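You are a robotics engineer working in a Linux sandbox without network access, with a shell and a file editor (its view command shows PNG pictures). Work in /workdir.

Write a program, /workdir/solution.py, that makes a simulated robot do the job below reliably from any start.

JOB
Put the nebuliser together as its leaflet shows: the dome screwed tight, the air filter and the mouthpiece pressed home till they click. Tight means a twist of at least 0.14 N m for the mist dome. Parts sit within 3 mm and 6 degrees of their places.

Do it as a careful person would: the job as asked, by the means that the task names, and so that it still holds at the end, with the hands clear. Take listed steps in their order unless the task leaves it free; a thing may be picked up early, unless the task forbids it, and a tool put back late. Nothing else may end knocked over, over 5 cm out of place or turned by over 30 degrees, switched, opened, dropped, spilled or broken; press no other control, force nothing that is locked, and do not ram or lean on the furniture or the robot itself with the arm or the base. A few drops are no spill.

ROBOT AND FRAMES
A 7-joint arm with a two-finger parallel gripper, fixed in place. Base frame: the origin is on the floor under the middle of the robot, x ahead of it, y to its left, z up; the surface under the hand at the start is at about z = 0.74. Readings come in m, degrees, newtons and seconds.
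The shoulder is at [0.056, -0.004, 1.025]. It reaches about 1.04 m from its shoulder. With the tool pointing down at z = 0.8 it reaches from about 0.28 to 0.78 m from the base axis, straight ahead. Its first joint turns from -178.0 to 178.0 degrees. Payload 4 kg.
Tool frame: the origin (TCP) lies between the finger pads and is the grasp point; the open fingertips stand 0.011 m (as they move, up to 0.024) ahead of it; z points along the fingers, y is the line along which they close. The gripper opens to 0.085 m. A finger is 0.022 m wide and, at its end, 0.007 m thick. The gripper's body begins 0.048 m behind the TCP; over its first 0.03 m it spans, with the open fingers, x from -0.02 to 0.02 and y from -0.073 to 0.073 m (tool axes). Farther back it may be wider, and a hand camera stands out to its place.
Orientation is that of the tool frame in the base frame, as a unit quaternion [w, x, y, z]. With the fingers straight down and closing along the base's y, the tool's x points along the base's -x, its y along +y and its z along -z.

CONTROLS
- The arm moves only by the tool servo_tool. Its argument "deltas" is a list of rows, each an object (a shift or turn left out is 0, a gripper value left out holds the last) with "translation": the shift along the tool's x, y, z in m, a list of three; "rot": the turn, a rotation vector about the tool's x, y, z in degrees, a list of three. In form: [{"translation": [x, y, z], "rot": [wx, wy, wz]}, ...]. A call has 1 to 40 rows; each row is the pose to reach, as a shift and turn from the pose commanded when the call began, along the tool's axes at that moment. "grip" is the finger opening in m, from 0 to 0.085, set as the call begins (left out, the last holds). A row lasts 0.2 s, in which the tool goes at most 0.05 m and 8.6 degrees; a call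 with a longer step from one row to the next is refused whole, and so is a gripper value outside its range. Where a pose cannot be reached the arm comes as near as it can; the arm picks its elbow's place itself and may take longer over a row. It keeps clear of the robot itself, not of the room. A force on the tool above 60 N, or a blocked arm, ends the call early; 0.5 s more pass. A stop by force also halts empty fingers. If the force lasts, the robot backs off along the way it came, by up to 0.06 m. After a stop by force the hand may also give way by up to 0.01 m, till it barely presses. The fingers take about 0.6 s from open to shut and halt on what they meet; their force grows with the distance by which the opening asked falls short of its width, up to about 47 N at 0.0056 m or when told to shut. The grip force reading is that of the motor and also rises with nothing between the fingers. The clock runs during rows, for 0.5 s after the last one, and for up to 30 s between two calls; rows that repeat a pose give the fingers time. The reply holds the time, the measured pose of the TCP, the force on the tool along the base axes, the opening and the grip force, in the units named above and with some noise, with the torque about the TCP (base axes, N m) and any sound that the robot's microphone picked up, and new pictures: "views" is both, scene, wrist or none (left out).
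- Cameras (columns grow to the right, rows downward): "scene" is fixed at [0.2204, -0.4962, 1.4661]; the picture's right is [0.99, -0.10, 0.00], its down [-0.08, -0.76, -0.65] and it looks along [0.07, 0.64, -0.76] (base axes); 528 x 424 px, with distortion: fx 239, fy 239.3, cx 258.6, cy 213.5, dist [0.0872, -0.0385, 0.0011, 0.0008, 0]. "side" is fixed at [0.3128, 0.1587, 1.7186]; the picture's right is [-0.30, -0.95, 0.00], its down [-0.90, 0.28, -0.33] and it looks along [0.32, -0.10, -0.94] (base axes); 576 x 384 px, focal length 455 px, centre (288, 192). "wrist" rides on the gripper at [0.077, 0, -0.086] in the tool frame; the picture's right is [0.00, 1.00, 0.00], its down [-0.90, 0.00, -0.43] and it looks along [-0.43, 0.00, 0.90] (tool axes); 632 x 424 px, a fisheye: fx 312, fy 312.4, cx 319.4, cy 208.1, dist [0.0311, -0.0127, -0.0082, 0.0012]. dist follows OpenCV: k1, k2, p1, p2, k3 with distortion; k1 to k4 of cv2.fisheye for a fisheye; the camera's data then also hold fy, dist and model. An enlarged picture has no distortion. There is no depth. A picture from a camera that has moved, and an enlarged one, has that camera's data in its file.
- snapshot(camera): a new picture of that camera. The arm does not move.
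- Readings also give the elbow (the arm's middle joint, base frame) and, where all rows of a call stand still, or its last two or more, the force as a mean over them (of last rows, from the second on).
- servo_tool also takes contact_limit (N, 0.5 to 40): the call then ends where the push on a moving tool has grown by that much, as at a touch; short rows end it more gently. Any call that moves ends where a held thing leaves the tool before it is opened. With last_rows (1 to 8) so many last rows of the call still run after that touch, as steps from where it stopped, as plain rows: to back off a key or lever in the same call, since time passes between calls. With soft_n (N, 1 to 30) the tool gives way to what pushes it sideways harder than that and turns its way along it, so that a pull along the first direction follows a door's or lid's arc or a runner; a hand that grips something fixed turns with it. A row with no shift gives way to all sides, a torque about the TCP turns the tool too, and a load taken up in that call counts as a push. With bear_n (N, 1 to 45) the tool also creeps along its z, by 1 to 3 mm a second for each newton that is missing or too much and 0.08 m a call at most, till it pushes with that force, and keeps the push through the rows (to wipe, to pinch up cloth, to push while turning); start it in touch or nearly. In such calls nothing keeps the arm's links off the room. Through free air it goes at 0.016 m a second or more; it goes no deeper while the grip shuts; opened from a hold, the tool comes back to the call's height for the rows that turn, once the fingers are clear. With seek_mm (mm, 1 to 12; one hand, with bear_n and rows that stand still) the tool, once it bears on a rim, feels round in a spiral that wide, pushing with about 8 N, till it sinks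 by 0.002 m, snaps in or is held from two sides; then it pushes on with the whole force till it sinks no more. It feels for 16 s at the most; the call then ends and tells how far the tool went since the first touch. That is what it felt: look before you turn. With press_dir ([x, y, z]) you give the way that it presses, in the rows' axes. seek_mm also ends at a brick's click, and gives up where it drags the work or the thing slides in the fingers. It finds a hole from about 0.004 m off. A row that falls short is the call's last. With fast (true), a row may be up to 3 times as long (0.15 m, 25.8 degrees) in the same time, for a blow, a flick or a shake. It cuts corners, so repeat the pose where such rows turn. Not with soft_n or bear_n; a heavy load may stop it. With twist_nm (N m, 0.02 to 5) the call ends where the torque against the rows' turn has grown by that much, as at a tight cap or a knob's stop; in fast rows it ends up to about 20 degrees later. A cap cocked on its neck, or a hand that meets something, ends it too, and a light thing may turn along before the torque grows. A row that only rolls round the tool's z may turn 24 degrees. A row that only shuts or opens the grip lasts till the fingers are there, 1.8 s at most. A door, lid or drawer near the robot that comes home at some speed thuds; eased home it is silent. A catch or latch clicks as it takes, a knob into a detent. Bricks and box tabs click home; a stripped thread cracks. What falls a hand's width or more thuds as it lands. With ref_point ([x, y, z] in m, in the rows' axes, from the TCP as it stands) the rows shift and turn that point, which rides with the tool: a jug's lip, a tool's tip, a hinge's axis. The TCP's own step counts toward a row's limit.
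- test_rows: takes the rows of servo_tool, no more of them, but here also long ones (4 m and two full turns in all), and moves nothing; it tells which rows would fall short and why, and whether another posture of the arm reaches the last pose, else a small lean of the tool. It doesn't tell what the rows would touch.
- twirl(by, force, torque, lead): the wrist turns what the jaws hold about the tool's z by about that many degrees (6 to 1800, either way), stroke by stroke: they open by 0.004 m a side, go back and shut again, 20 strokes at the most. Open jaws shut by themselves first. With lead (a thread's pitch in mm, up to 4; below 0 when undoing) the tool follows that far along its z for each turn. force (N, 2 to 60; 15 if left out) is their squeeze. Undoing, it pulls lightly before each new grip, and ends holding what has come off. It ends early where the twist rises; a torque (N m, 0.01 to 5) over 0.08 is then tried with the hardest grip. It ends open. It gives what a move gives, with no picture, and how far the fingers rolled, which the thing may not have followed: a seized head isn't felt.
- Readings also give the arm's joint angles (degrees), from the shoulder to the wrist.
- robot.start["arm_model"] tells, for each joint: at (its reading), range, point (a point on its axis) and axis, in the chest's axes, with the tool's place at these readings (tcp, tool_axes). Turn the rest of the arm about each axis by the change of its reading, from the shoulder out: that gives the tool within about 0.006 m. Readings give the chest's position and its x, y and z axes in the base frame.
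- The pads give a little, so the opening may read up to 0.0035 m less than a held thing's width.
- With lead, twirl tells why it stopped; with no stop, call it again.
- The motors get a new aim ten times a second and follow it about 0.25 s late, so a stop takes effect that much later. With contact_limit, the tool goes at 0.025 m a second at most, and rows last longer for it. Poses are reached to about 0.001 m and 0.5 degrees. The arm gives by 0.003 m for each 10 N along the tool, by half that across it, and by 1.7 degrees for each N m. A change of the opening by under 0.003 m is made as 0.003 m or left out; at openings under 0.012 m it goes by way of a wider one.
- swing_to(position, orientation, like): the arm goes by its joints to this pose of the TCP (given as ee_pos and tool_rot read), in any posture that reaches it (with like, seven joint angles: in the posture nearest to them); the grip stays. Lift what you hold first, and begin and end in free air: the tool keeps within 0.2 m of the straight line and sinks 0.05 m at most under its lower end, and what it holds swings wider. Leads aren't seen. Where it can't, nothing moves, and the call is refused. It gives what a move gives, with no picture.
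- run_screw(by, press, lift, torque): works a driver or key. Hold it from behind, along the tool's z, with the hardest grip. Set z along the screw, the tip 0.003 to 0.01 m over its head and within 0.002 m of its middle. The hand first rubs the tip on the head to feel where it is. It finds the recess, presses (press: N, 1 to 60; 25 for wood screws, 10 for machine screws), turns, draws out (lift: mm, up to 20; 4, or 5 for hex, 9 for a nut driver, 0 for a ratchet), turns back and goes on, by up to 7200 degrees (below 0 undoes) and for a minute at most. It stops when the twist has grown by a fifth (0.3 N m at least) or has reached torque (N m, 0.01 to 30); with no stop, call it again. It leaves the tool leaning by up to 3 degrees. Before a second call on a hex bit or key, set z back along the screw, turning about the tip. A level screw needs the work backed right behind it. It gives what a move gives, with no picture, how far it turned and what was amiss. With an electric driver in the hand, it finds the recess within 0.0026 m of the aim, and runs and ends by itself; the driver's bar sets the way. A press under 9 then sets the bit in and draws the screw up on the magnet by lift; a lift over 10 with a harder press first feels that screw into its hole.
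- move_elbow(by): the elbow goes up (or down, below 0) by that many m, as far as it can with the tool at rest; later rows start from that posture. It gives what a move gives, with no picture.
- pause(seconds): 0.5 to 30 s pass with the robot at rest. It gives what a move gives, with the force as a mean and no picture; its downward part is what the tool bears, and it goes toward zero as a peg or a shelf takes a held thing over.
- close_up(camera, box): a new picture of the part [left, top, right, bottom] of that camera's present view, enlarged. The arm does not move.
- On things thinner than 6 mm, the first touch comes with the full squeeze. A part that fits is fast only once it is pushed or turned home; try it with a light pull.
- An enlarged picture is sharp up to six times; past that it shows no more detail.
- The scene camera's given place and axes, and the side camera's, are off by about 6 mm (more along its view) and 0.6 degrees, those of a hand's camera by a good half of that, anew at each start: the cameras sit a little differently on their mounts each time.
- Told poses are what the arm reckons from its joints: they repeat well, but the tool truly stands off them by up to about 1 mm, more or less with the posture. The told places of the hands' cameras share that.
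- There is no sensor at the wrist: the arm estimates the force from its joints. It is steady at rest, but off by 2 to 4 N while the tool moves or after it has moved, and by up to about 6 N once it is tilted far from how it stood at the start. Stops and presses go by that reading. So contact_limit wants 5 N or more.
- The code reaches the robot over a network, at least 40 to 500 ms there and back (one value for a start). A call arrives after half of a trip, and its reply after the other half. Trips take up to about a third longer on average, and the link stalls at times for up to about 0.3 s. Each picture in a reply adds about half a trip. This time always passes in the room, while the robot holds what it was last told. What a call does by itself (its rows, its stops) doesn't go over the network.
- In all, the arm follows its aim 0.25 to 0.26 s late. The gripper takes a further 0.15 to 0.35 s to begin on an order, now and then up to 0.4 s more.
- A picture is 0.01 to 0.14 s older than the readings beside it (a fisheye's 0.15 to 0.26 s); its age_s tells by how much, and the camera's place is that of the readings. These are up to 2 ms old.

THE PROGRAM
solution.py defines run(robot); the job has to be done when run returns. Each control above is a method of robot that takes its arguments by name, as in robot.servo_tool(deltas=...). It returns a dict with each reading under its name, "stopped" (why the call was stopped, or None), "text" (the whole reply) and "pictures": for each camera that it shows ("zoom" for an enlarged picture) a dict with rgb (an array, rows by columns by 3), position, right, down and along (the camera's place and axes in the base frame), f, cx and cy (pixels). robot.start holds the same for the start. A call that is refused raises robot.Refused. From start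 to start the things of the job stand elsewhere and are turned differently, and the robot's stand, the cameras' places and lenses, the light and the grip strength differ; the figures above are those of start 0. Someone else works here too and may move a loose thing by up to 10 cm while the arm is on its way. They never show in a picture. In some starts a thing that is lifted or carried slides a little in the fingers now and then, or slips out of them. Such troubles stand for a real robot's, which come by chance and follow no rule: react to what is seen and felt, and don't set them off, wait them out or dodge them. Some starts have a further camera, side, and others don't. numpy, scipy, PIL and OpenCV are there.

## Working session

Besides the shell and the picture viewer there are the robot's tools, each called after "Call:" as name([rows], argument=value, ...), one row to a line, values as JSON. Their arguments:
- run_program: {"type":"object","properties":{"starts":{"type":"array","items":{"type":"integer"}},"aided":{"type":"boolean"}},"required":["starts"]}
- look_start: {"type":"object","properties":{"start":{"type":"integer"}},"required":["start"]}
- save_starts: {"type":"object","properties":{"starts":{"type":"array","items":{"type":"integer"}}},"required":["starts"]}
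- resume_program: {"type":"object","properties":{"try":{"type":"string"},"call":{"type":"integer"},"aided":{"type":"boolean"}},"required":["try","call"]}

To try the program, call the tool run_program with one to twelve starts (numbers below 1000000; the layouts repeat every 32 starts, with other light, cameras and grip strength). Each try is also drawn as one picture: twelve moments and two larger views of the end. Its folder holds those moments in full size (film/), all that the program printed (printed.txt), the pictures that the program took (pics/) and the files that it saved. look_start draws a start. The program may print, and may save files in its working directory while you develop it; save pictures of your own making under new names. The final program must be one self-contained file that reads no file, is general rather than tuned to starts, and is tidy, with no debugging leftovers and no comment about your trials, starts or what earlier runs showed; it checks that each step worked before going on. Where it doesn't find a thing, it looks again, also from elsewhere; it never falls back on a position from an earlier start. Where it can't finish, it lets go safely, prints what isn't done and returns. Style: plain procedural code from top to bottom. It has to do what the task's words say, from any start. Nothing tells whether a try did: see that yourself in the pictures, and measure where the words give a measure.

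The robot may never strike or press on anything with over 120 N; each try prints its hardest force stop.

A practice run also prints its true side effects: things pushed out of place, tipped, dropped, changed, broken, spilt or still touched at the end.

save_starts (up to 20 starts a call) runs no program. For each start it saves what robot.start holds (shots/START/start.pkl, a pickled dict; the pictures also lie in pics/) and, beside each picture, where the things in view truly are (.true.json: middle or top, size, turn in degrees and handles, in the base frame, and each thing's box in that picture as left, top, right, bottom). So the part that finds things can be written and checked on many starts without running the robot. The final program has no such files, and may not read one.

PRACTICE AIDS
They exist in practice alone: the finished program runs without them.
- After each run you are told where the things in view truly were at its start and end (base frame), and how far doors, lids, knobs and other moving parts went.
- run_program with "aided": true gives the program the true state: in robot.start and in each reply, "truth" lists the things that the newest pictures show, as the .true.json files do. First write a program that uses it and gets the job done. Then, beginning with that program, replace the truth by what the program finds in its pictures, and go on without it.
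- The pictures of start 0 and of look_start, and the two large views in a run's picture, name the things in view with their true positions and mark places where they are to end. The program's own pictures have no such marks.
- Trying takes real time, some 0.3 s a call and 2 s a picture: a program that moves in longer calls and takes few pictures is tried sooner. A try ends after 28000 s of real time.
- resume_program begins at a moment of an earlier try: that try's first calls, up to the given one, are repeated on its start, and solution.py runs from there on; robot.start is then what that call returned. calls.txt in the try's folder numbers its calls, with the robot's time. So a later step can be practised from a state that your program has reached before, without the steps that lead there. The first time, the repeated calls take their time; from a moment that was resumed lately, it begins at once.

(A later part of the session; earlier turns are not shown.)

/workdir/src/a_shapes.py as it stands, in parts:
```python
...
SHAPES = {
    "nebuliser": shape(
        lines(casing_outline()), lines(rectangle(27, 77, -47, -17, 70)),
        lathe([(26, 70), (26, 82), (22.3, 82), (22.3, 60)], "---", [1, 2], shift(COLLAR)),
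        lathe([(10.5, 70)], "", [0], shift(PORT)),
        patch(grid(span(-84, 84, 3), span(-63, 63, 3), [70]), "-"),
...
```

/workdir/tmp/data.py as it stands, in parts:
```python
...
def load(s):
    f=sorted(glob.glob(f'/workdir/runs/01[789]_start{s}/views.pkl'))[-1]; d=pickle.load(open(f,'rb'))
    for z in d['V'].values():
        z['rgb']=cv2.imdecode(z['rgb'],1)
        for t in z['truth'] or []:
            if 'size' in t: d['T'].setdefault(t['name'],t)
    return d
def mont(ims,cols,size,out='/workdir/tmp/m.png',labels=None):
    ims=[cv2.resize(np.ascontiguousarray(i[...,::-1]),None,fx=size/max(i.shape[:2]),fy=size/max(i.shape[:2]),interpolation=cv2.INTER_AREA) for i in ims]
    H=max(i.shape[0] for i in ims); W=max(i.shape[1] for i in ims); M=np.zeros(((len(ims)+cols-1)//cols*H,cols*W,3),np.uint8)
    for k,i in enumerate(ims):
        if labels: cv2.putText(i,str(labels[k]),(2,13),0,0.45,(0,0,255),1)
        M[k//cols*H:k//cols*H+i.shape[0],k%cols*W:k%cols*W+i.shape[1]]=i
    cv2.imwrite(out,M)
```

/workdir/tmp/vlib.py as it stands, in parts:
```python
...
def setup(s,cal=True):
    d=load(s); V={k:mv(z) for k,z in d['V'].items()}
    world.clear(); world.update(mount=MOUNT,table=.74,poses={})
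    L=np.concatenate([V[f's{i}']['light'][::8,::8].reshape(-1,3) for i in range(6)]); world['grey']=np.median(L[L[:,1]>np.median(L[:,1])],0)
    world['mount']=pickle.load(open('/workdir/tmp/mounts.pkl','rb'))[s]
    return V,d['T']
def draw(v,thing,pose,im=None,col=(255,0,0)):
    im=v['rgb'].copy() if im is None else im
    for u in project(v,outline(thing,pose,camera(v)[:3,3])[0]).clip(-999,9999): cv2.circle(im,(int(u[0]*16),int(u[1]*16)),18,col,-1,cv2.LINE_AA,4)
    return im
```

```bash
cd /workdir; cat src/b_vision.py
```

```text
# ---------------------------------------------------------------- vision

MOUNT = shift((0.077, 0, -0.0857)) @ turn(Y * -25.5) @ turn(Z * 90)
HUES = {"b": (-0.48, 0.39), "g": (-0.45, -0.23), "y": (0.26, -0.85), "o": (0.24, -0.31), "w": (0, 0.01)}

world = {}


def make_view(picture, tool_place, opening):
    """A close-up with its edge slopes and the pose of the tool when it was taken."""
    told = np.c_[picture["right"], picture["down"], picture["along"]]
    tool = shift(tool_place)
    tool[:3, :3] = Rotation.from_matrix(told @ MOUNT[:3, :3].T).as_matrix()
    return softened({"light": np.log(picture["rgb"].astype(np.float32) + 8), "tool": tool, "opening": opening,
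                     "f": picture["f"], "centre": np.array([picture["cx"], picture["cy"]])}, 1)


def softened(view, blur):
    light = cv2.GaussianBlur(view["light"], (0, 0), blur)
    return dict(view, light=light, du=cv2.Sobel(light, -1, 1, 0, scale=blur / 8),
                dv=cv2.Sobel(light, -1, 0, 1, scale=blur / 8))


def camera(view):
    return view["tool"] @ world["mount"]


def project(view, points):
    seen = place(inverse(camera(view)), points)
    return seen[:, :2] / np.maximum(seen[:, 2:], 1e-3) * view["f"] + view["centre"]


def sample(image, pixels):
    pixels = pixels.astype(np.float32)
    return cv2.remap(image, pixels[..., 0], pixels[..., 1], cv2.INTER_LINEAR)


def hidden(thing, points, eye):
    """Which points of a shape the shape itself hides from the eye (in its own frame)."""
    frames = inverse(thing["frames"])
    x, y, z = place(frames, points).T
    dx, dy, dz = (unit(eye - points) @ frames[:, :3, :3].transpose(0, 2, 1)).T
    r0, z0, r1, z1 = thing["cones"].T
    flare = (r1 - r0) / (z1 - z0 + 1e-6)
    radius, growth = r0 + flare * (z - z0), flare * dz
    a, b, c = dx * dx + dy * dy - growth ** 2, x * dx + y * dy - radius * growth, x * x + y * y - radius ** 2
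    root = np.sqrt(np.maximum(b * b - a * c, 0))
    covered = np.zeros(len(points), bool)
    for distance in ((root - b) / a, (-root - b) / a):
        share = (z + distance * dz - z0) / (z1 - z0 + 1e-6)
        covered |= ((root > 0) & (distance > 1.5 * MM) & (share > 0) & (share < 1)).any(1)
    return covered


def in_sight(view, points):
    """Which points are in the picture and not behind a finger."""
    pixels = project(view, points)
    start = place(inverse(view["tool"]), points)[:, None, None]
    eye = world["mount"][:3, 3]
    passes = np.sort((finger_boxes(view["opening"] + 2 * MM) - start) / (eye - start + 1e-9), axis=2)
    blocked = (np.maximum(passes[:, :, 0].max(2), 0) < passes[:, :, 1].min(2)).any(1)
    return ~blocked & (pixels > 2).all(1) & (pixels < np.array(view["light"].shape[1::-1]) - 3).all(1)


def outline(thing, pose, eye):
    """Points and directions of the rims and silhouettes that show from the eye."""
    eye = place(inverse(pose), eye)
    points, tangents = [thing["edge"]], [thing["tangent"]]
    for frame, (r0, z0, r1, z1) in zip(thing["frames"], thing["cones"]):
        if z1 - z0 < MM:
            continue
        x, y, z = place(inverse(frame), eye)
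        grazing = (r0 + (r1 - r0) * (z - z0) / (z1 - z0)) / np.hypot(x, y)
        if abs(grazing) < 1:
            count = int((z1 - z0) / 1.5 / MM) + 1
            for around in np.arctan2(y, x) + np.arccos(grazing) * np.array([1, -1]):
                a, b = place(frame, np.array([r0, r1])[:, None] * (np.cos(around), np.sin(around), 0)
                             + np.outer([z0, z1], Z))
                points.append(a + np.outer((np.arange(count) + 0.5) / count, b - a))
                tangents.append(np.tile(unit(b - a), (count, 1)))
    points, tangents = np.concatenate(points), np.concatenate(tangents)
    shown = ~hidden(thing, points, eye)
    return place(pose, points[shown]), tangents[shown] @ pose[:3, :3].T


def painted(thing, pose, eye):
    """Some points of known colour that show from the eye, and their colour letters."""
    chosen = np.flatnonzero(thing["paint"] != "-")
    chosen = chosen[::len(chosen) // 100 + 1]
    chosen = chosen[~hidden(thing, thing["skin"][chosen], place(inverse(pose), eye))]
    return place(pose, thing["skin"][chosen]), thing["paint"][chosen]


def likeness(light, colour):
    """From 0 to 1, how near pixels are to a colour, with the table taken as grey."""
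    light = light - world["grey"]
    hue = light[..., [0, 2]] - light[..., 1:2]
    wanted = np.array(HUES[colour], np.float32)
    depth = np.clip(hue @ wanted / (wanted @ wanted), 0.75, 2)
    miss = ((hue - depth[..., None] * wanted) ** 2).sum(-1)
    return np.exp(-miss / 0.04) * np.clip((light.max(-1) + 1.3) / 0.5, 0, 1)


def edge_strength(view, pixels, normals):
    """The picture's slope across each normal, where it runs that way, at rows of pixels."""
    du, dv = sample(view["du"], pixels), sample(view["dv"], pixels)
    nu, nv = normals[:, :1, None], normals[:, 1:, None]
    across = np.linalg.norm(du * nu + dv * nv, axis=2)
    return across, across > 2.5 * np.linalg.norm(du * nv - dv * nu, axis=2)


def nearest_edges(view, points, tangents, reach):
    """For outline points: the direction that moves each across its edge in the picture,
    how far that way the best edge lies, and how clear that edge is."""
    lens = camera(view)
    pixels = project(view, points)
    normals = unit(project(view, points + 0.1 * MM * tangents) - pixels)[:, ::-1] * (1, -1)
    pixel = np.median(place(inverse(lens), points)[:, 2]) / view["f"]
    reach = max(reach / pixel, 1.5)
    steps = np.arange(-int(reach) - 1, int(reach) + 1.1, 0.5)
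    slope, aligned = edge_strength(view, pixels[:, None] + normals[:, None] * steps[:, None], normals)
    before, here, after = slope[:, :-2], slope[:, 1:-1], slope[:, 2:]
    clear = (here >= before) & (here > after) & aligned[:, 1:-1] & (here > 0.008)
    clear = clear * here / (here + 0.02)
    best = np.arange(len(points)), (clear * np.exp(-(steps[1:-1] / reach) ** 2)).argmax(1)
    fine = 0.25 * (before - after) / np.minimum(before - 2 * here + after, -1e-9)
    ways = np.c_[normals, -(normals * (pixels - view["centre"])).sum(1) / view["f"]] @ lens[:3, :3].T
    return ways, (steps[1:-1][best[1]] + np.clip(fine[best], -0.5, 0.5)) * pixel, clear[best]


def votes_for(view, thing, pose, moves):
    """How well the outline lies on the picture's edges after each of these shifts."""
    points, tangents = (values[::3] for values in outline(thing, pose, camera(view)[:3, 3]))
    normals = unit(project(view, points + 0.1 * MM * tangents) - project(view, points))[:, ::-1] * (1, -1)
    pixels = project(view, (points[:, None] + moves).reshape(-1, 3)).reshape(len(points), -1, 2)
    slope, aligned = edge_strength(view, pixels, normals)
    return (aligned * slope / (slope + 0.02)).mean(0)


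def slide(view, thing, pose, reach):
    """The pose moved level to where its outline lies best."""
    steps = np.linspace(-reach, reach, 31)
    moves = grid(steps, steps, [0])
    votes = votes_for(view, thing, pose, moves).reshape(31, 31)
    return shift(moves[cv2.GaussianBlur(votes, (0, 0), 1).argmax()]) @ pose


def fit(views, thing, pose, slack, reach=3 * MM, floor=None, axes=np.eye(3), prior=None):
    """Fit a shape's pose to views. slack says how far it may shift (mm) and turn (degrees)
    from the prior along the axes; with floor its lowest point stays at that height."""
    prior = pose if prior is None else prior
    stiffness = np.kron(np.eye(2), axes.T) / np.r_[np.multiply(slack[:3], MM), np.radians(slack[3:])][:, None]
    for reach in np.geomspace(reach, 0.5 * MM, 6):
        pivot = place(pose, thing["middle"])
        rows, gaps, weights = [np.zeros((0, 6))], [[]], [[]]
        for view in views:
            points, tangents = outline(view.get("shape", thing), pose, camera(view)[:3, 3])
            shown = in_sight(view, points) | ("shape" in view)
            if shown.any():
                ways, gap, clear = nearest_edges(view, points[shown], tangents[shown], reach)
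                rows.append(np.c_[ways, np.cross(points[shown] - pivot, ways)])
                gaps.append(gap)
                weights.append(clear)
        rows, gaps, weights = map(np.concatenate, (rows, gaps, weights))
        ties = stiffness
        strain = stiffness @ np.r_[place(prior, thing["middle"]) - pivot,
                                   np.radians(turn_of(prior @ inverse(pose)))]
        if floor is not None:
            hull = place(pose, thing["hull"])
            foot = hull[hull[:, 2] < hull[:, 2].min() + 0.5 * MM].mean(0)
            ties = np.r_[ties, [np.r_[Z, np.cross(foot - pivot, Z)] / (0.2 * MM)]]
            strain = np.r_[strain, (floor - hull[:, 2].min()) / (0.2 * MM)]
        step = np.zeros(6)
        for softness in (1, 0.5, 0.3, 0.3):
            trust = weights / (1 + ((gaps - rows @ step) / (softness * reach)) ** 2) / (0.6 * MM) ** 2
            step = np.linalg.solve((rows.T * trust) @ rows + ties.T @ ties,
                                   (rows.T * trust) @ gaps + ties.T @ strain)
        pose = shift(pivot + step[:3]) @ turn(np.degrees(step[3:])) @ shift(-pivot) @ pose
    return pose


def agreement(view, thing, pose):
    """From 0 to 1, how well a view shows the shape in this pose, in outline and in colour."""
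    eye = camera(view)[:3, 3]
    points, tangents = outline(thing, pose, eye)
    shown = in_sight(view, points)
    if shown.sum() < 20:
        return 0.0
    _, _, clear = nearest_edges(view, points[shown], tangents[shown], 0.4 * MM)
    score = np.minimum(clear * 2, 1).sum() / max(shown.sum(), 0.7 * len(points))
    points, colours = painted(thing, pose, eye)
    shown = in_sight(view, points)
    if shown.any():
        light = sample(view["light"], project(view, points[shown])[None])[0]
        alike = np.concatenate([likeness(light[colours[shown] == colour], colour) for colour in set(colours)])
        score *= min(alike.mean() / 0.6, 1)
    return float(score)


def resting(thing, up, heading, spot, floor):
    """The pose with the shape's direction up pointing upward and its middle over the spot."""
    pose = turn(Z * heading) @ turn_onto(up, Z)
    middle = place(pose, thing["middle"])
    return shift((*(spot[:2] - middle[:2]), floor - place(pose, thing["hull"])[:, 2].min())) @ pose


def settle(views, thing, pose, floor, reach=3 * MM):
    """Fit a thing that rests at this height."""
    standing = abs(pose[2, 2]) > 0.9999
    lean = 1e-4 if standing else 4 if thing["round"] else 15
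    return fit(views, thing, pose, (20, 20, 20, lean, lean, 30), reach, floor)


def plan_view(view, centre, count, cell, height):
    """The view as it falls on a level square of count x count cells, and where it does."""
    steps = (np.arange(count) - count // 2) * cell
    points = grid(centre[0] + steps, centre[1] + steps, [height])
    pixels = project(view, points).reshape(count, count, 2)
    blur = 0.4 * np.linalg.norm(pixels[count // 2 + 1, count // 2] - pixels[count // 2, count // 2])
    light = sample(cv2.GaussianBlur(view["light"], (0, 0), max(blur, 0.1)), pixels)
    return light, pixels


def uncovered(view, names):
    """A mask of the pixels that neither the fingers nor these things cover."""
    mask = np.zeros(view["light"].shape[:2], np.uint8)
    mask[4:-4, 4:-4] = 1
    solids = [place(view["tool"], grid(*box.T)) for box in finger_boxes(view["opening"])]
    for name in names:
        points = place(world["poses"][name], SHAPES[name]["hull"][::7])
        solids.append(np.r_[points, points * (1, 1, 0) + Z * world["table"]])
    for points in solids:
        cv2.fillConvexPoly(mask, cv2.convexHull(project(view, points).clip(-9999, 9999).astype(np.int32)), 0)
    return mask


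def search(view, name, centre, radius, floor, covered=(), keep=6):
    """Look for a thing resting within radius of centre. Gives (score, pose), best first."""
    thing = SHAPES[name]
    cell = max(2 * MM, thing["size"] / 40)
    margin = int(1.6 * thing["size"] / cell) + 2
    count = 2 * int(radius / cell) + 1
    height = floor + thing["middle"][2]
    light, pixels = plan_view(view, centre, 2 * (count + 2 * margin) - 1, cell / 2, height)
    free = sample(uncovered(view, covered).astype(np.float32), pixels)
    dx, dy = (cv2.Sobel(light, -1, *order, scale=1 / 8) for order in ((0, 1), (1, 0)))
    maps = {}
    for sector in range(8):
        c, s = np.cos(sector * np.pi / 8), np.sin(sector * np.pi / 8)
        slope = np.maximum(np.linalg.norm(dy * c - dx * s, axis=2) - 2 * np.linalg.norm(dx * c + dy * s, axis=2), 0)
        maps[sector] = cv2.dilate((free * slope / (slope + 0.03)).astype(np.float32), np.ones((3, 3)))
    clutter = cv2.blur(np.mean(list(maps.values()), 0), (5, 5))
    maps = {sector: strength - clutter for sector, strength in maps.items()}
    maps.update({colour: 0.5 * free * likeness(light, colour) for colour in set(thing["paint"]) - {"-"}})
    maps = {key: cv2.blur(value.astype(np.float32), (3, 3))[::2, ::2].copy() for key, value in maps.items()}

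    eye = camera(view)[:3, 3]

    def flatten(points):
        flat = eye[:2] + (points[:, :2] - eye[:2]) * (eye[2] - height) / (eye[2] - points[:, 2:])
        return (flat - centre[:2]) / cell

    peaks = []
    for up in thing["rests"] + thing.get("leans", []):
        step = 360 if thing["round"] and abs(up[2]) > 0.99 else min(15, int(0.7 / thing["size"]))
        for heading in range(0, 360, step):
            pose = resting(thing, up, heading, centre, floor)
            points, tangents = (values[::2] for values in outline(thing, pose, eye))
            along = flatten(points + MM * tangents) - flatten(points)
            sectors = np.round(np.arctan2(along[:, 1], along[:, 0]) * 8 / np.pi).astype(int) % 8
            votes = np.zeros((count, count), np.float32)
            for points, keys in ((points, sectors), painted(thing, pose, eye)):
                cells = np.round(flatten(points)).astype(int).clip(-margin, margin) + margin
                for (i, j), key in zip(cells, keys):
                    votes += maps[key][i:i + count, j:j + count] / np.float32(len(keys))
            best = np.array(np.unravel_index(votes.argmax(), votes.shape))
            offset = (best - count // 2) * cell
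            peaks.append((votes.max(), shift((*offset, 0)) @ pose))
    found = []
    for _, pose in sorted(peaks, key=lambda peak: -peak[0])[:keep]:
        pose = settle([view], thing, slide(view, thing, pose, 3 * cell), floor, 2 * cell)
        found.append((agreement(view, thing, pose), pose))
    return sorted(found, key=lambda item: -item[0])


def search_leaflet(view):
    """The leaflet stands at the back of the table and faces the robot. Gives (score, pose)."""
    leaflet = SHAPES["leaflet"]
    soft = softened(view, 3)
    moves = grid(span(0.55, 1.0, 0.006), span(-0.25, 0.25, 0.006), [world["table"]])
    peaks = []
    for heading in span(-120, -60, 2.5):
        pose = shift((0.8, 0, 0)) @ turn(Z * heading)
        votes = votes_for(soft, leaflet, shift(Z * world["table"]) @ pose, moves - (0.8, 0, world["table"]))
        peaks.append((votes.max(), shift(moves[votes.argmax()]) @ turn(Z * heading)))
    pose = settle([view], leaflet, max(peaks, key=lambda peak: peak[0])[1], world["table"], 8 * MM)
    return max(peak[0] for peak in peaks), pose


def calibrate(views):
    """Find where the hand camera truly sits, from close-ups of the finger pads."""
    world["mount"] = MOUNT
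    views = [dict(view, tool=np.eye(4), shape=pad_edges(view["opening"])) for view in views]
    moves = grid(span(-7, 7, 0.5), span(-7, 7, 0.5), span(-12, 12, 1)) @ MOUNT[:3, :3].T * MM
    votes = sum(votes_for(view, view["shape"], np.eye(4), moves) for view in views)
    error = fit(views, views[0]["shape"], shift(moves[votes.argmax()]), (9, 9, 9, 0.25, 0.25, 0.25), MM)
    world["mount"] = inverse(error) @ MOUNT
```

```bash
cd /workdir; cat devlib.py; cat mk.sh; ls exp; cat exp/c1.py; cat tmp/vlib.py; cat tmp/data.py; cat tmp/t3.py
```

```text
import numpy as np, cv2, pickle
from scipy.spatial.transform import Rotation as Rot
DOWN=np.array([[-1,0,0],[0,1,0],[0,0,-1.]])
CAM=np.array([0.077,0,-0.086])
class S: pass
def quat(R):
    x,y,z,w=Rot.from_matrix(R).as_quat(); return [float(w),float(x),float(y),float(z)]
def note(r):
    S.last=r
    if 'ee_pos' in r:
        S.p=np.array(r['ee_pos']); w,x,y,z=r['tool_rot']; S.R=Rot.from_quat([x,y,z,w]).as_matrix(); S.r=r
    return r
def init(robot):
    S.robot=robot; note(robot.start); S.n=0
def ori(yaw,tilt=0):
    return Rot.from_euler('z',yaw,degrees=True).as_matrix()@Rot.from_euler('y',-tilt,degrees=True).as_matrix()@DOWN
def rows(p,R,step=0.04,turn=8):
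    t=S.R.T@(np.array(p)-S.p); w=Rot.from_matrix(S.R.T@R).as_rotvec(degrees=True)
    n=int(max(1,np.ceil(np.linalg.norm(t)/step),np.ceil(np.linalg.norm(w)/turn)))
    return [{'translation':[float(v) for v in t*(i+1)/n],'rot':[float(v) for v in w*(i+1)/n]} for i in range(n)]
def move(p,R=None,step=0.04,turn=8,**k):
    R=S.R if R is None else R
    rs=rows(p,R,step,turn)
    while len(rs)>40:
        note(S.robot.servo_tool(deltas=rs[:40],**k)); rs=rows(p,R,step,turn)
    return note(S.robot.servo_tool(deltas=rs,**k))
def swing(p,R,**k):
    return note(S.robot.swing_to(position=[float(v) for v in p],orientation=quat(R),**k))
def grip(w,n=1):
    return note(S.robot.servo_tool(deltas=[{}]*n,grip=w))
def proj(p,P):
    d=np.array(P)-p['position']; v=np.array([d@p['right'],d@p['down'],d@p['along']])
    r=np.hypot(v[0],v[1]); th=np.arctan2(r,v[2]); k=p['dist']
    td=th*(1+k[0]*th**2+k[1]*th**4+k[2]*th**6+k[3]*th**8)
    return p['cx']+p['f']*td*v[0]/r, p['cy']+p['fy']*td*v[1]/r
def wristcam():
    p0=S.robot.start['pictures']['wrist'] if 'wrist' in S.robot.start.get('pictures',{}) else dict(f=312,fy=312.4,cx=319.4,cy=208.1,dist=[0.0311,-0.0127,-0.0082,0.0012])
    return dict(p0,position=S.p+S.R@CAM,right=S.R[:,1],down=S.R@[-0.9023,0,-0.4311],along=S.R@[-0.4311,0,0.9023])
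def zoom(P,rad,name=None):
    c=wristcam(); x,y=proj(c,P); h=max(30,rad/np.linalg.norm(np.array(P)-c['position'])*c['f'])
    r=S.robot.close_up(camera='wrist',box=[int(max(0,x-h)),int(max(0,y-h)),int(min(632,x+h)),int(min(424,y+h))])
    z=dict(r['pictures']['zoom']); z['tp']=S.p.copy(); z['tR']=S.R.copy(); z['truth']=r.get('truth'); z['q']=S.r['joint angles']; z['width']=S.r['width']
    if name: pickle.dump(z,open(f'{name}.pkl','wb'))
    return z
def show(tag=''):
    r=S.r; print(tag,'t',r['clock'],'p',r['ee_pos'],'F',r['ft_force'],'M',r['moment'],'w',r['width'],'ff',r['finger_force'],'stop',r['stopped'],'q',r['joint angles'],{k:v for k,v in r.items() if k not in('clock','ee_pos','tool_rot','ft_force','moment','width','finger_force','stopped','joint angles','elbow','chest position','chest axes','text','pictures','truth','arm_model')})
def viewpose(P,yaw,tilt,dist,off=12):
    R=ori(yaw,tilt); a=np.radians(25.5-off); d=R@np.array([-np.sin(a),0,np.cos(a)])
    return np.array(P)-d*dist-R@CAM,R
#!/bin/bash
cat devlib.py exp/h.py "$1" > solution.py
c1.py
e1.py
e2.py
e3.py
e4.py
e5.py
e6.py
e7.py
e8.py
h.py
import numpy as np, cv2, pickle
from scipy.spatial.transform import Rotation as Rot
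RC=np.array([[0,1,0],[-.9026,0,-.4305],[-.4305,0,.9026]]).T; PC=np.array([.077,0,-.0857])
class S: pass
def note(r):
    S.r=r; S.p=np.array(r['ee_pos']); w,x,y,z=r['tool_rot']; S.R=Rot.from_quat([x,y,z,w]).as_matrix(); return r
def ori(yaw,tilt):
    return Rot.from_euler('ZY',[yaw,-tilt],degrees=True).as_matrix()@np.diag([1.,-1,-1])
def move(p,R,**k):
    t=S.R.T@(np.array(p)-S.p); w=Rot.from_matrix(S.R.T@R).as_rotvec(degrees=True)
    n=int(max(1,np.ceil(np.linalg.norm(t)/.04),np.ceil(np.linalg.norm(w)/8)))
    rs=[{'translation':[float(v) for v in t*(i+1)/n],'rot':[float(v) for v in w*(i+1)/n]} for i in range(n)]
    r=note(S.robot.servo_tool(deltas=rs+rs[-1:]*4,**k))
def shot(name,box):
    r=S.robot.close_up(camera='wrist',box=[int(b) for b in box]); z=dict(r['pictures']['zoom'])
    z.update(tp=S.p.copy(),tR=S.R.copy(),truth=r.get('truth'),width=S.r['width'],box=box); S.V[name]=z
def pix(P):
    v=(np.array(P)-S.p-S.R@PC)@S.R@RC; r=np.hypot(v[0],v[1]); th=np.arctan2(r,v[2]); td=th*(1+.0311*th**2-.0127*th**4)
    return 319.4+312*td*v[0]/r,208.1+312*td*v[1]/r,np.linalg.norm(v)
def run(robot):
    S.robot=robot; S.V={}; note(robot.start); T={t['name']:t for t in robot.start['truth']}
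    move([S.p[0],S.p[1],1.12],S.R)
    x,y,z,w=Rot.from_matrix(ori(0,20)).as_quat()
    note(robot.swing_to(position=[.43,0,1.08],orientation=[w,x,y,z],like=[0,0,0,100,0,60,0]))
    poses=[(.43,0),(.43,-.28),(.63,-.28),(.63,0),(.63,.28),(.43,.28)]
    for i,(x,y) in enumerate(poses):
        move([x,y,1.08],ori(0,20)); shot(f's{i}',[195,0,445,250])
        for n in ['mouthpiece','mist dome','medicine cup','mist baffle','air filter','drying peg','nebuliser']:
            if n not in T: continue
            c=np.array(T[n]['centre']); near=np.argsort([np.hypot(c[0]-a-.12,c[1]-b) for a,b in poses])
            if i in near[:2 if n in('mouthpiece','mist dome','nebuliser') else 1]:
                u,v,d=pix(c); h=max(53,(.13 if n=='nebuliser' else .07)/d*312)
                if h<u<632-h and h/2<v<330: shot(f'{n}{i}',[u-h,max(0,v-h),u+h,max(0,v-h)+2*h])
        if i==0:
            move([x,y,1.08],ori(0,62)); shot('leaf',[150,0,490,340]); move([x,y,1.08],ori(0,20))
    move([.66,.15,1.06],ori(0,38)); shot('L',[130,220,260,390]); shot('R',[380,220,510,390])
    move([.66,.15,1.06],ori(0,38),grip=.04); shot('H',[220,180,420,380])
    for z in S.V.values(): z['rgb']=cv2.imencode('.png',z['rgb'])[1]
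    pickle.dump(dict(V=S.V,T=T),open('views.pkl','wb'))
import sys,time
from data import *
exec(open('/workdir/src/a_shapes.py').read()+open('/workdir/src/b_vision.py').read())
np.set_printoptions(suppress=True,precision=2,linewidth=220)
NAME={'peg':'drying peg','leaflet':'nebuliser leaflet'}
def mv(z):
    v=make_view(z,z['tp'],z['width']); v['rgb']=z['rgb']; return v
def setup(s,cal=True):
    d=load(s); V={k:mv(z) for k,z in d['V'].items()}
    world.clear(); world.update(mount=MOUNT,table=.74,poses={})
    L=np.concatenate([V[f's{i}']['light'][::8,::8].reshape(-1,3) for i in range(6)]); world['grey']=np.median(L[L[:,1]>np.median(L[:,1])],0)
    world['mount']=pickle.load(open('/workdir/tmp/mounts.pkl','rb'))[s]
    return V,d['T']
def draw(v,thing,pose,im=None,col=(255,0,0)):
    im=v['rgb'].copy() if im is None else im
    for u in project(v,outline(thing,pose,camera(v)[:3,3])[0]).clip(-999,9999): cv2.circle(im,(int(u[0]*16),int(u[1]*16)),18,col,-1,cv2.LINE_AA,4)
    return im
import pickle,glob,cv2,numpy as np,re
def load(s):
    f=sorted(glob.glob(f'/workdir/runs/01[789]_start{s}/views.pkl'))[-1]; d=pickle.load(open(f,'rb'))
    for z in d['V'].values():
        z['rgb']=cv2.imdecode(z['rgb'],1)
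        for t in z['truth'] or []:
            if 'size' in t: d['T'].setdefault(t['name'],t)
    return d
def mont(ims,cols,size,out='/workdir/tmp/m.png',labels=None):
    ims=[cv2.resize(np.ascontiguousarray(i[...,::-1]),None,fx=size/max(i.shape[:2]),fy=size/max(i.shape[:2]),interpolation=cv2.INTER_AREA) for i in ims]
    H=max(i.shape[0] for i in ims); W=max(i.shape[1] for i in ims); M=np.zeros(((len(ims)+cols-1)//cols*H,cols*W,3),np.uint8)
    for k,i in enumerate(ims):
        if labels: cv2.putText(i,str(labels[k]),(2,13),0,0.45,(0,0,255),1)
        M[k//cols*H:k//cols*H+i.shape[0],k%cols*W:k%cols*W+i.shape[1]]=i
    cv2.imwrite(out,M)
from vlib import *
cv2.setNumThreads(1)
def middle(v,z):
    c=camera(v); d=c[:3,:3]@np.r_[(316-v['centre'])/v['f'],1]; return c[:3,3]+d*(z-c[2,3])/d[2]
for s in map(int,sys.argv[1:]):
    V,T=setup(s); S=[V[f's{i}'] for i in range(6)]; line=f'{s:2d}'
    for name in ['leaflet','nebuliser','peg','air filter','medicine cup','mist baffle','mist dome','mouthpiece']:
        t0=time.time(); cov=list(world['poses'])[:2]
        if name=='leaflet': F=[search_leaflet(V['leaf'])]
        else: F=sum([search(v,name,middle(v,.76),.2,.74,cov,keep=3) for v in S],[])
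        F.sort(key=lambda f:-f[0]); t=T.get(NAME.get(name,name))
        world['poses'][name]=F[0][1]
        err=[np.linalg.norm(place(p,SHAPES[name]['middle'])[:2]-(t['centre'][:2] if t else place(F[0][1],SHAPES[name]['middle'])[:2])) for _,p in F]
        good=[(f[0],e) for f,e in zip(F,err) if e<.02]+[(0,0)]; bad=[f[0] for f,e in zip(F,err) if e>=.02]+[0]
        line+=f' |{name[-3:]} {good[0][0]:.2f}/{bad[0]:.2f} {good[0][1]*1000:.0f}mm {time.time()-t0:.0f}s'
    print(line,flush=True); pickle.dump(world['poses'],open(f'poses{s}.pkl','wb'))
```

View /workdir/start0/pics/000_side.png

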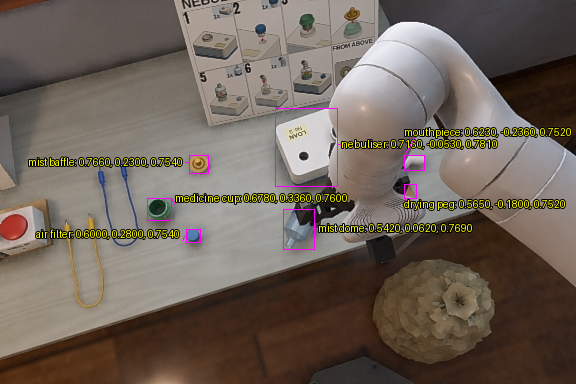

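```bash
cd /workdir/tmp; export OMP_NUM_THREADS=1; cat > t5.py <<'E'
from vlib import *
ims=[];lab=[]
for s in [7,8,11,12,13,17,26,27,30,9,15,21]:
    V,T=setup(s); P=pickle.load(open(f'poses{s}.pkl','rb'))
    print(s,T['mist baffle'],P['mist baffle'][:3,2])
    k=[k for k in V if k.startswith('mist baffle')]
    if k: ims.append(draw(V[k[0]],SHAPES['mist baffle'],P['mist baffle'])); lab.append(s)
mont(ims,4,380,labels=lab)
E
python t5.py
```

```text
7 {'name': 'mist baffle', 'centre': [0.677, 0.107, 0.754], 'size': [0.044, 0.044, 0.028], 'yaw': 15.0, 'tilt': 0, 'foot_top_z': [0.74, 0.768]} [ 0.64  0.29 -0.71]
8 {'name': 'mist baffle', 'centre': [0.605, 0.076, 0.754], 'size': [0.044, 0.044, 0.028], 'yaw': 35.0, 'tilt': 0, 'foot_top_z': [0.74, 0.768]} [ 0.66 -0.31 -0.68]
11 {'name': 'mist baffle', 'centre': [0.414, -0.027, 0.754], 'size': [0.044, 0.044, 0.028], 'yaw': -90.0, 'tilt': 0, 'foot_top_z': [0.74, 0.768]} [ 0.66 -0.2  -0.73]
12 {'name': 'mist baffle', 'centre': [0.485, 0.234, 0.754], 'size': [0.044, 0.044, 0.028], 'yaw': 169.0, 'tilt': 0, 'foot_top_z': [0.74, 0.768]} [ 0.74  0.14 -0.65]
13 {'name': 'mist baffle', 'centre': [0.526, 0.166, 0.754], 'size': [0.044, 0.044, 0.028], 'yaw': 79.0, 'tilt': 0, 'foot_top_z': [0.74, 0.768]} [ 0.71 -0.08 -0.7 ]
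17 {'name': 'mist baffle', 'centre': [0.527, 0.046, 0.754], 'size': [0.044, 0.044, 0.028], 'yaw': -18.0, 'tilt': 0, 'foot_top_z': [0.74, 0.768]} [ 0.71  0.27 -0.65]
26 {'name': 'mist baffle', 'centre': [0.434, 0.219, 0.754], 'size': [0.044, 0.044, 0.028], 'yaw': 88.0, 'tilt': 0, 'foot_top_z': [0.74, 0.768]} [ 0.62  0.05 -0.78]
27 {'name': 'mist baffle', 'centre': [0.602, 0.209, 0.754], 'size': [0.044, 0.044, 0.028], 'yaw': 6.0, 'tilt': 0, 'foot_top_z': [0.74, 0.768]} [ 0.64  0.34 -0.69]
30 {'name': 'mist baffle', 'centre': [0.652, 0.185, 0.754], 'size': [0.044, 0.044, 0.028], 'yaw': -98.0, 'tilt': 0, 'foot_top_z': [0.74, 0.768]} [ 0.62  0.02 -0.79]
9 {'name': 'mist baffle', 'centre': [0.778, 0.142, 0.754], 'size': [0.044, 0.044, 0.028], 'yaw': -88.0, 'tilt': 0, 'foot_top_z': [0.74, 0.768]} [0. 0. 1.]
15 {'name': 'mist baffle', 'centre': [0.556, 0.057, 0.754], 'size': [0.044, 0.044, 0.028], 'yaw': 4.0, 'tilt': 0, 'foot_top_z': [0.74, 0.768]} [ 0.74 -0.08 -0.66]
21 {'name': 'mist baffle', 'centre': [0.608, 0.084, 0.754], 'size': [0.044, 0.044, 0.028], 'yaw': 87.0, 'tilt': 0, 'foot_top_z': [0.74, 0.768]} [ 0.72 -0.22 -0.66]
```

View /workdir/tmp/m.png

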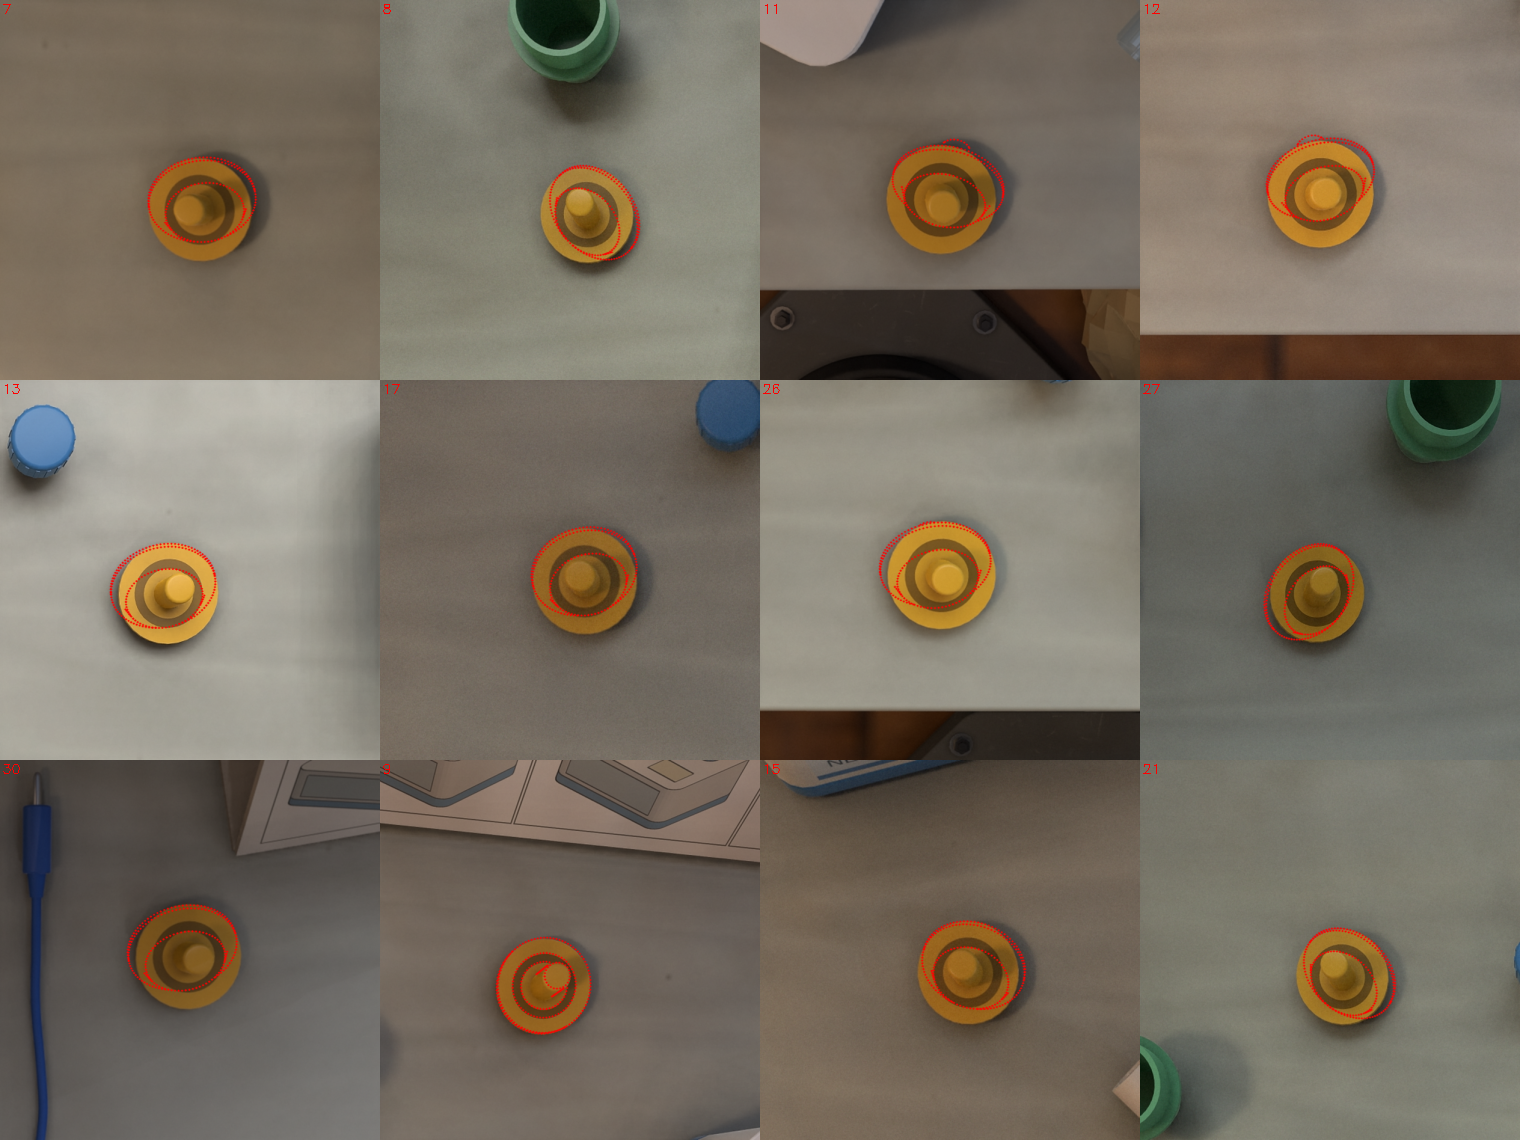

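```bash
cd /workdir/tmp; export OMP_NUM_THREADS=1; cat > t5.py <<'E'
from vlib import *
ims=[];lab=[]
for s in [1,19,9,22,28,4]:
    V,T=setup(s); P=pickle.load(open(f'poses{s}.pkl','rb'))
    print(s,T['mouthpiece'],P['mouthpiece'][:3,2])
    for k in [k for k in V if k.startswith('mouthpiece')][:2]:
        ims.append(draw(V[k],SHAPES['mouthpiece'],P['mouthpiece'])); lab.append(s)
mont(ims,4,380,labels=lab)
E
python t5.py
```

```text
1 {'name': 'mouthpiece', 'centre': [0.731, -0.135, 0.752], 'size': [0.026, 0.042, 0.061], 'yaw': 146.0, 'tilt': 95, 'foot_top_z': [0.735, 0.77]} [ 0.    0.94 -0.34]
19 {'name': 'mouthpiece', 'centre': [0.717, -0.036, 0.755], 'size': [0.026, 0.042, 0.061], 'yaw': 160.0, 'tilt': 109, 'foot_top_z': [0.726, 0.783]} [0.57 0.69 0.44]
9 {'name': 'mouthpiece', 'centre': [0.579, -0.24, 0.754], 'size': [0.026, 0.042, 0.061], 'yaw': 96.0, 'tilt': 108, 'foot_top_z': [0.727, 0.782]} [ 0. -0.  1.]
22 {'name': 'mouthpiece', 'centre': [0.64, -0.089, 0.755], 'size': [0.026, 0.042, 0.061], 'yaw': -68.0, 'tilt': 111, 'foot_top_z': [0.725, 0.785]} [ 0.37  0.92 -0.12]
28 {'name': 'mouthpiece', 'centre': [0.588, -0.259, 0.757], 'size': [0.026, 0.042, 0.061], 'yaw': 1.0, 'tilt': 127, 'foot_top_z': [0.719, 0.795]} [-0.39  0.77 -0.51]
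4 {'name': 'mouthpiece', 'centre': [0.498, 0.103, 0.752], 'size': [0.026, 0.042, 0.061], 'yaw': -112.0, 'tilt': 95, 'foot_top_z': [0.735, 0.77]} [ 0.93  0.38 -0.04]
```

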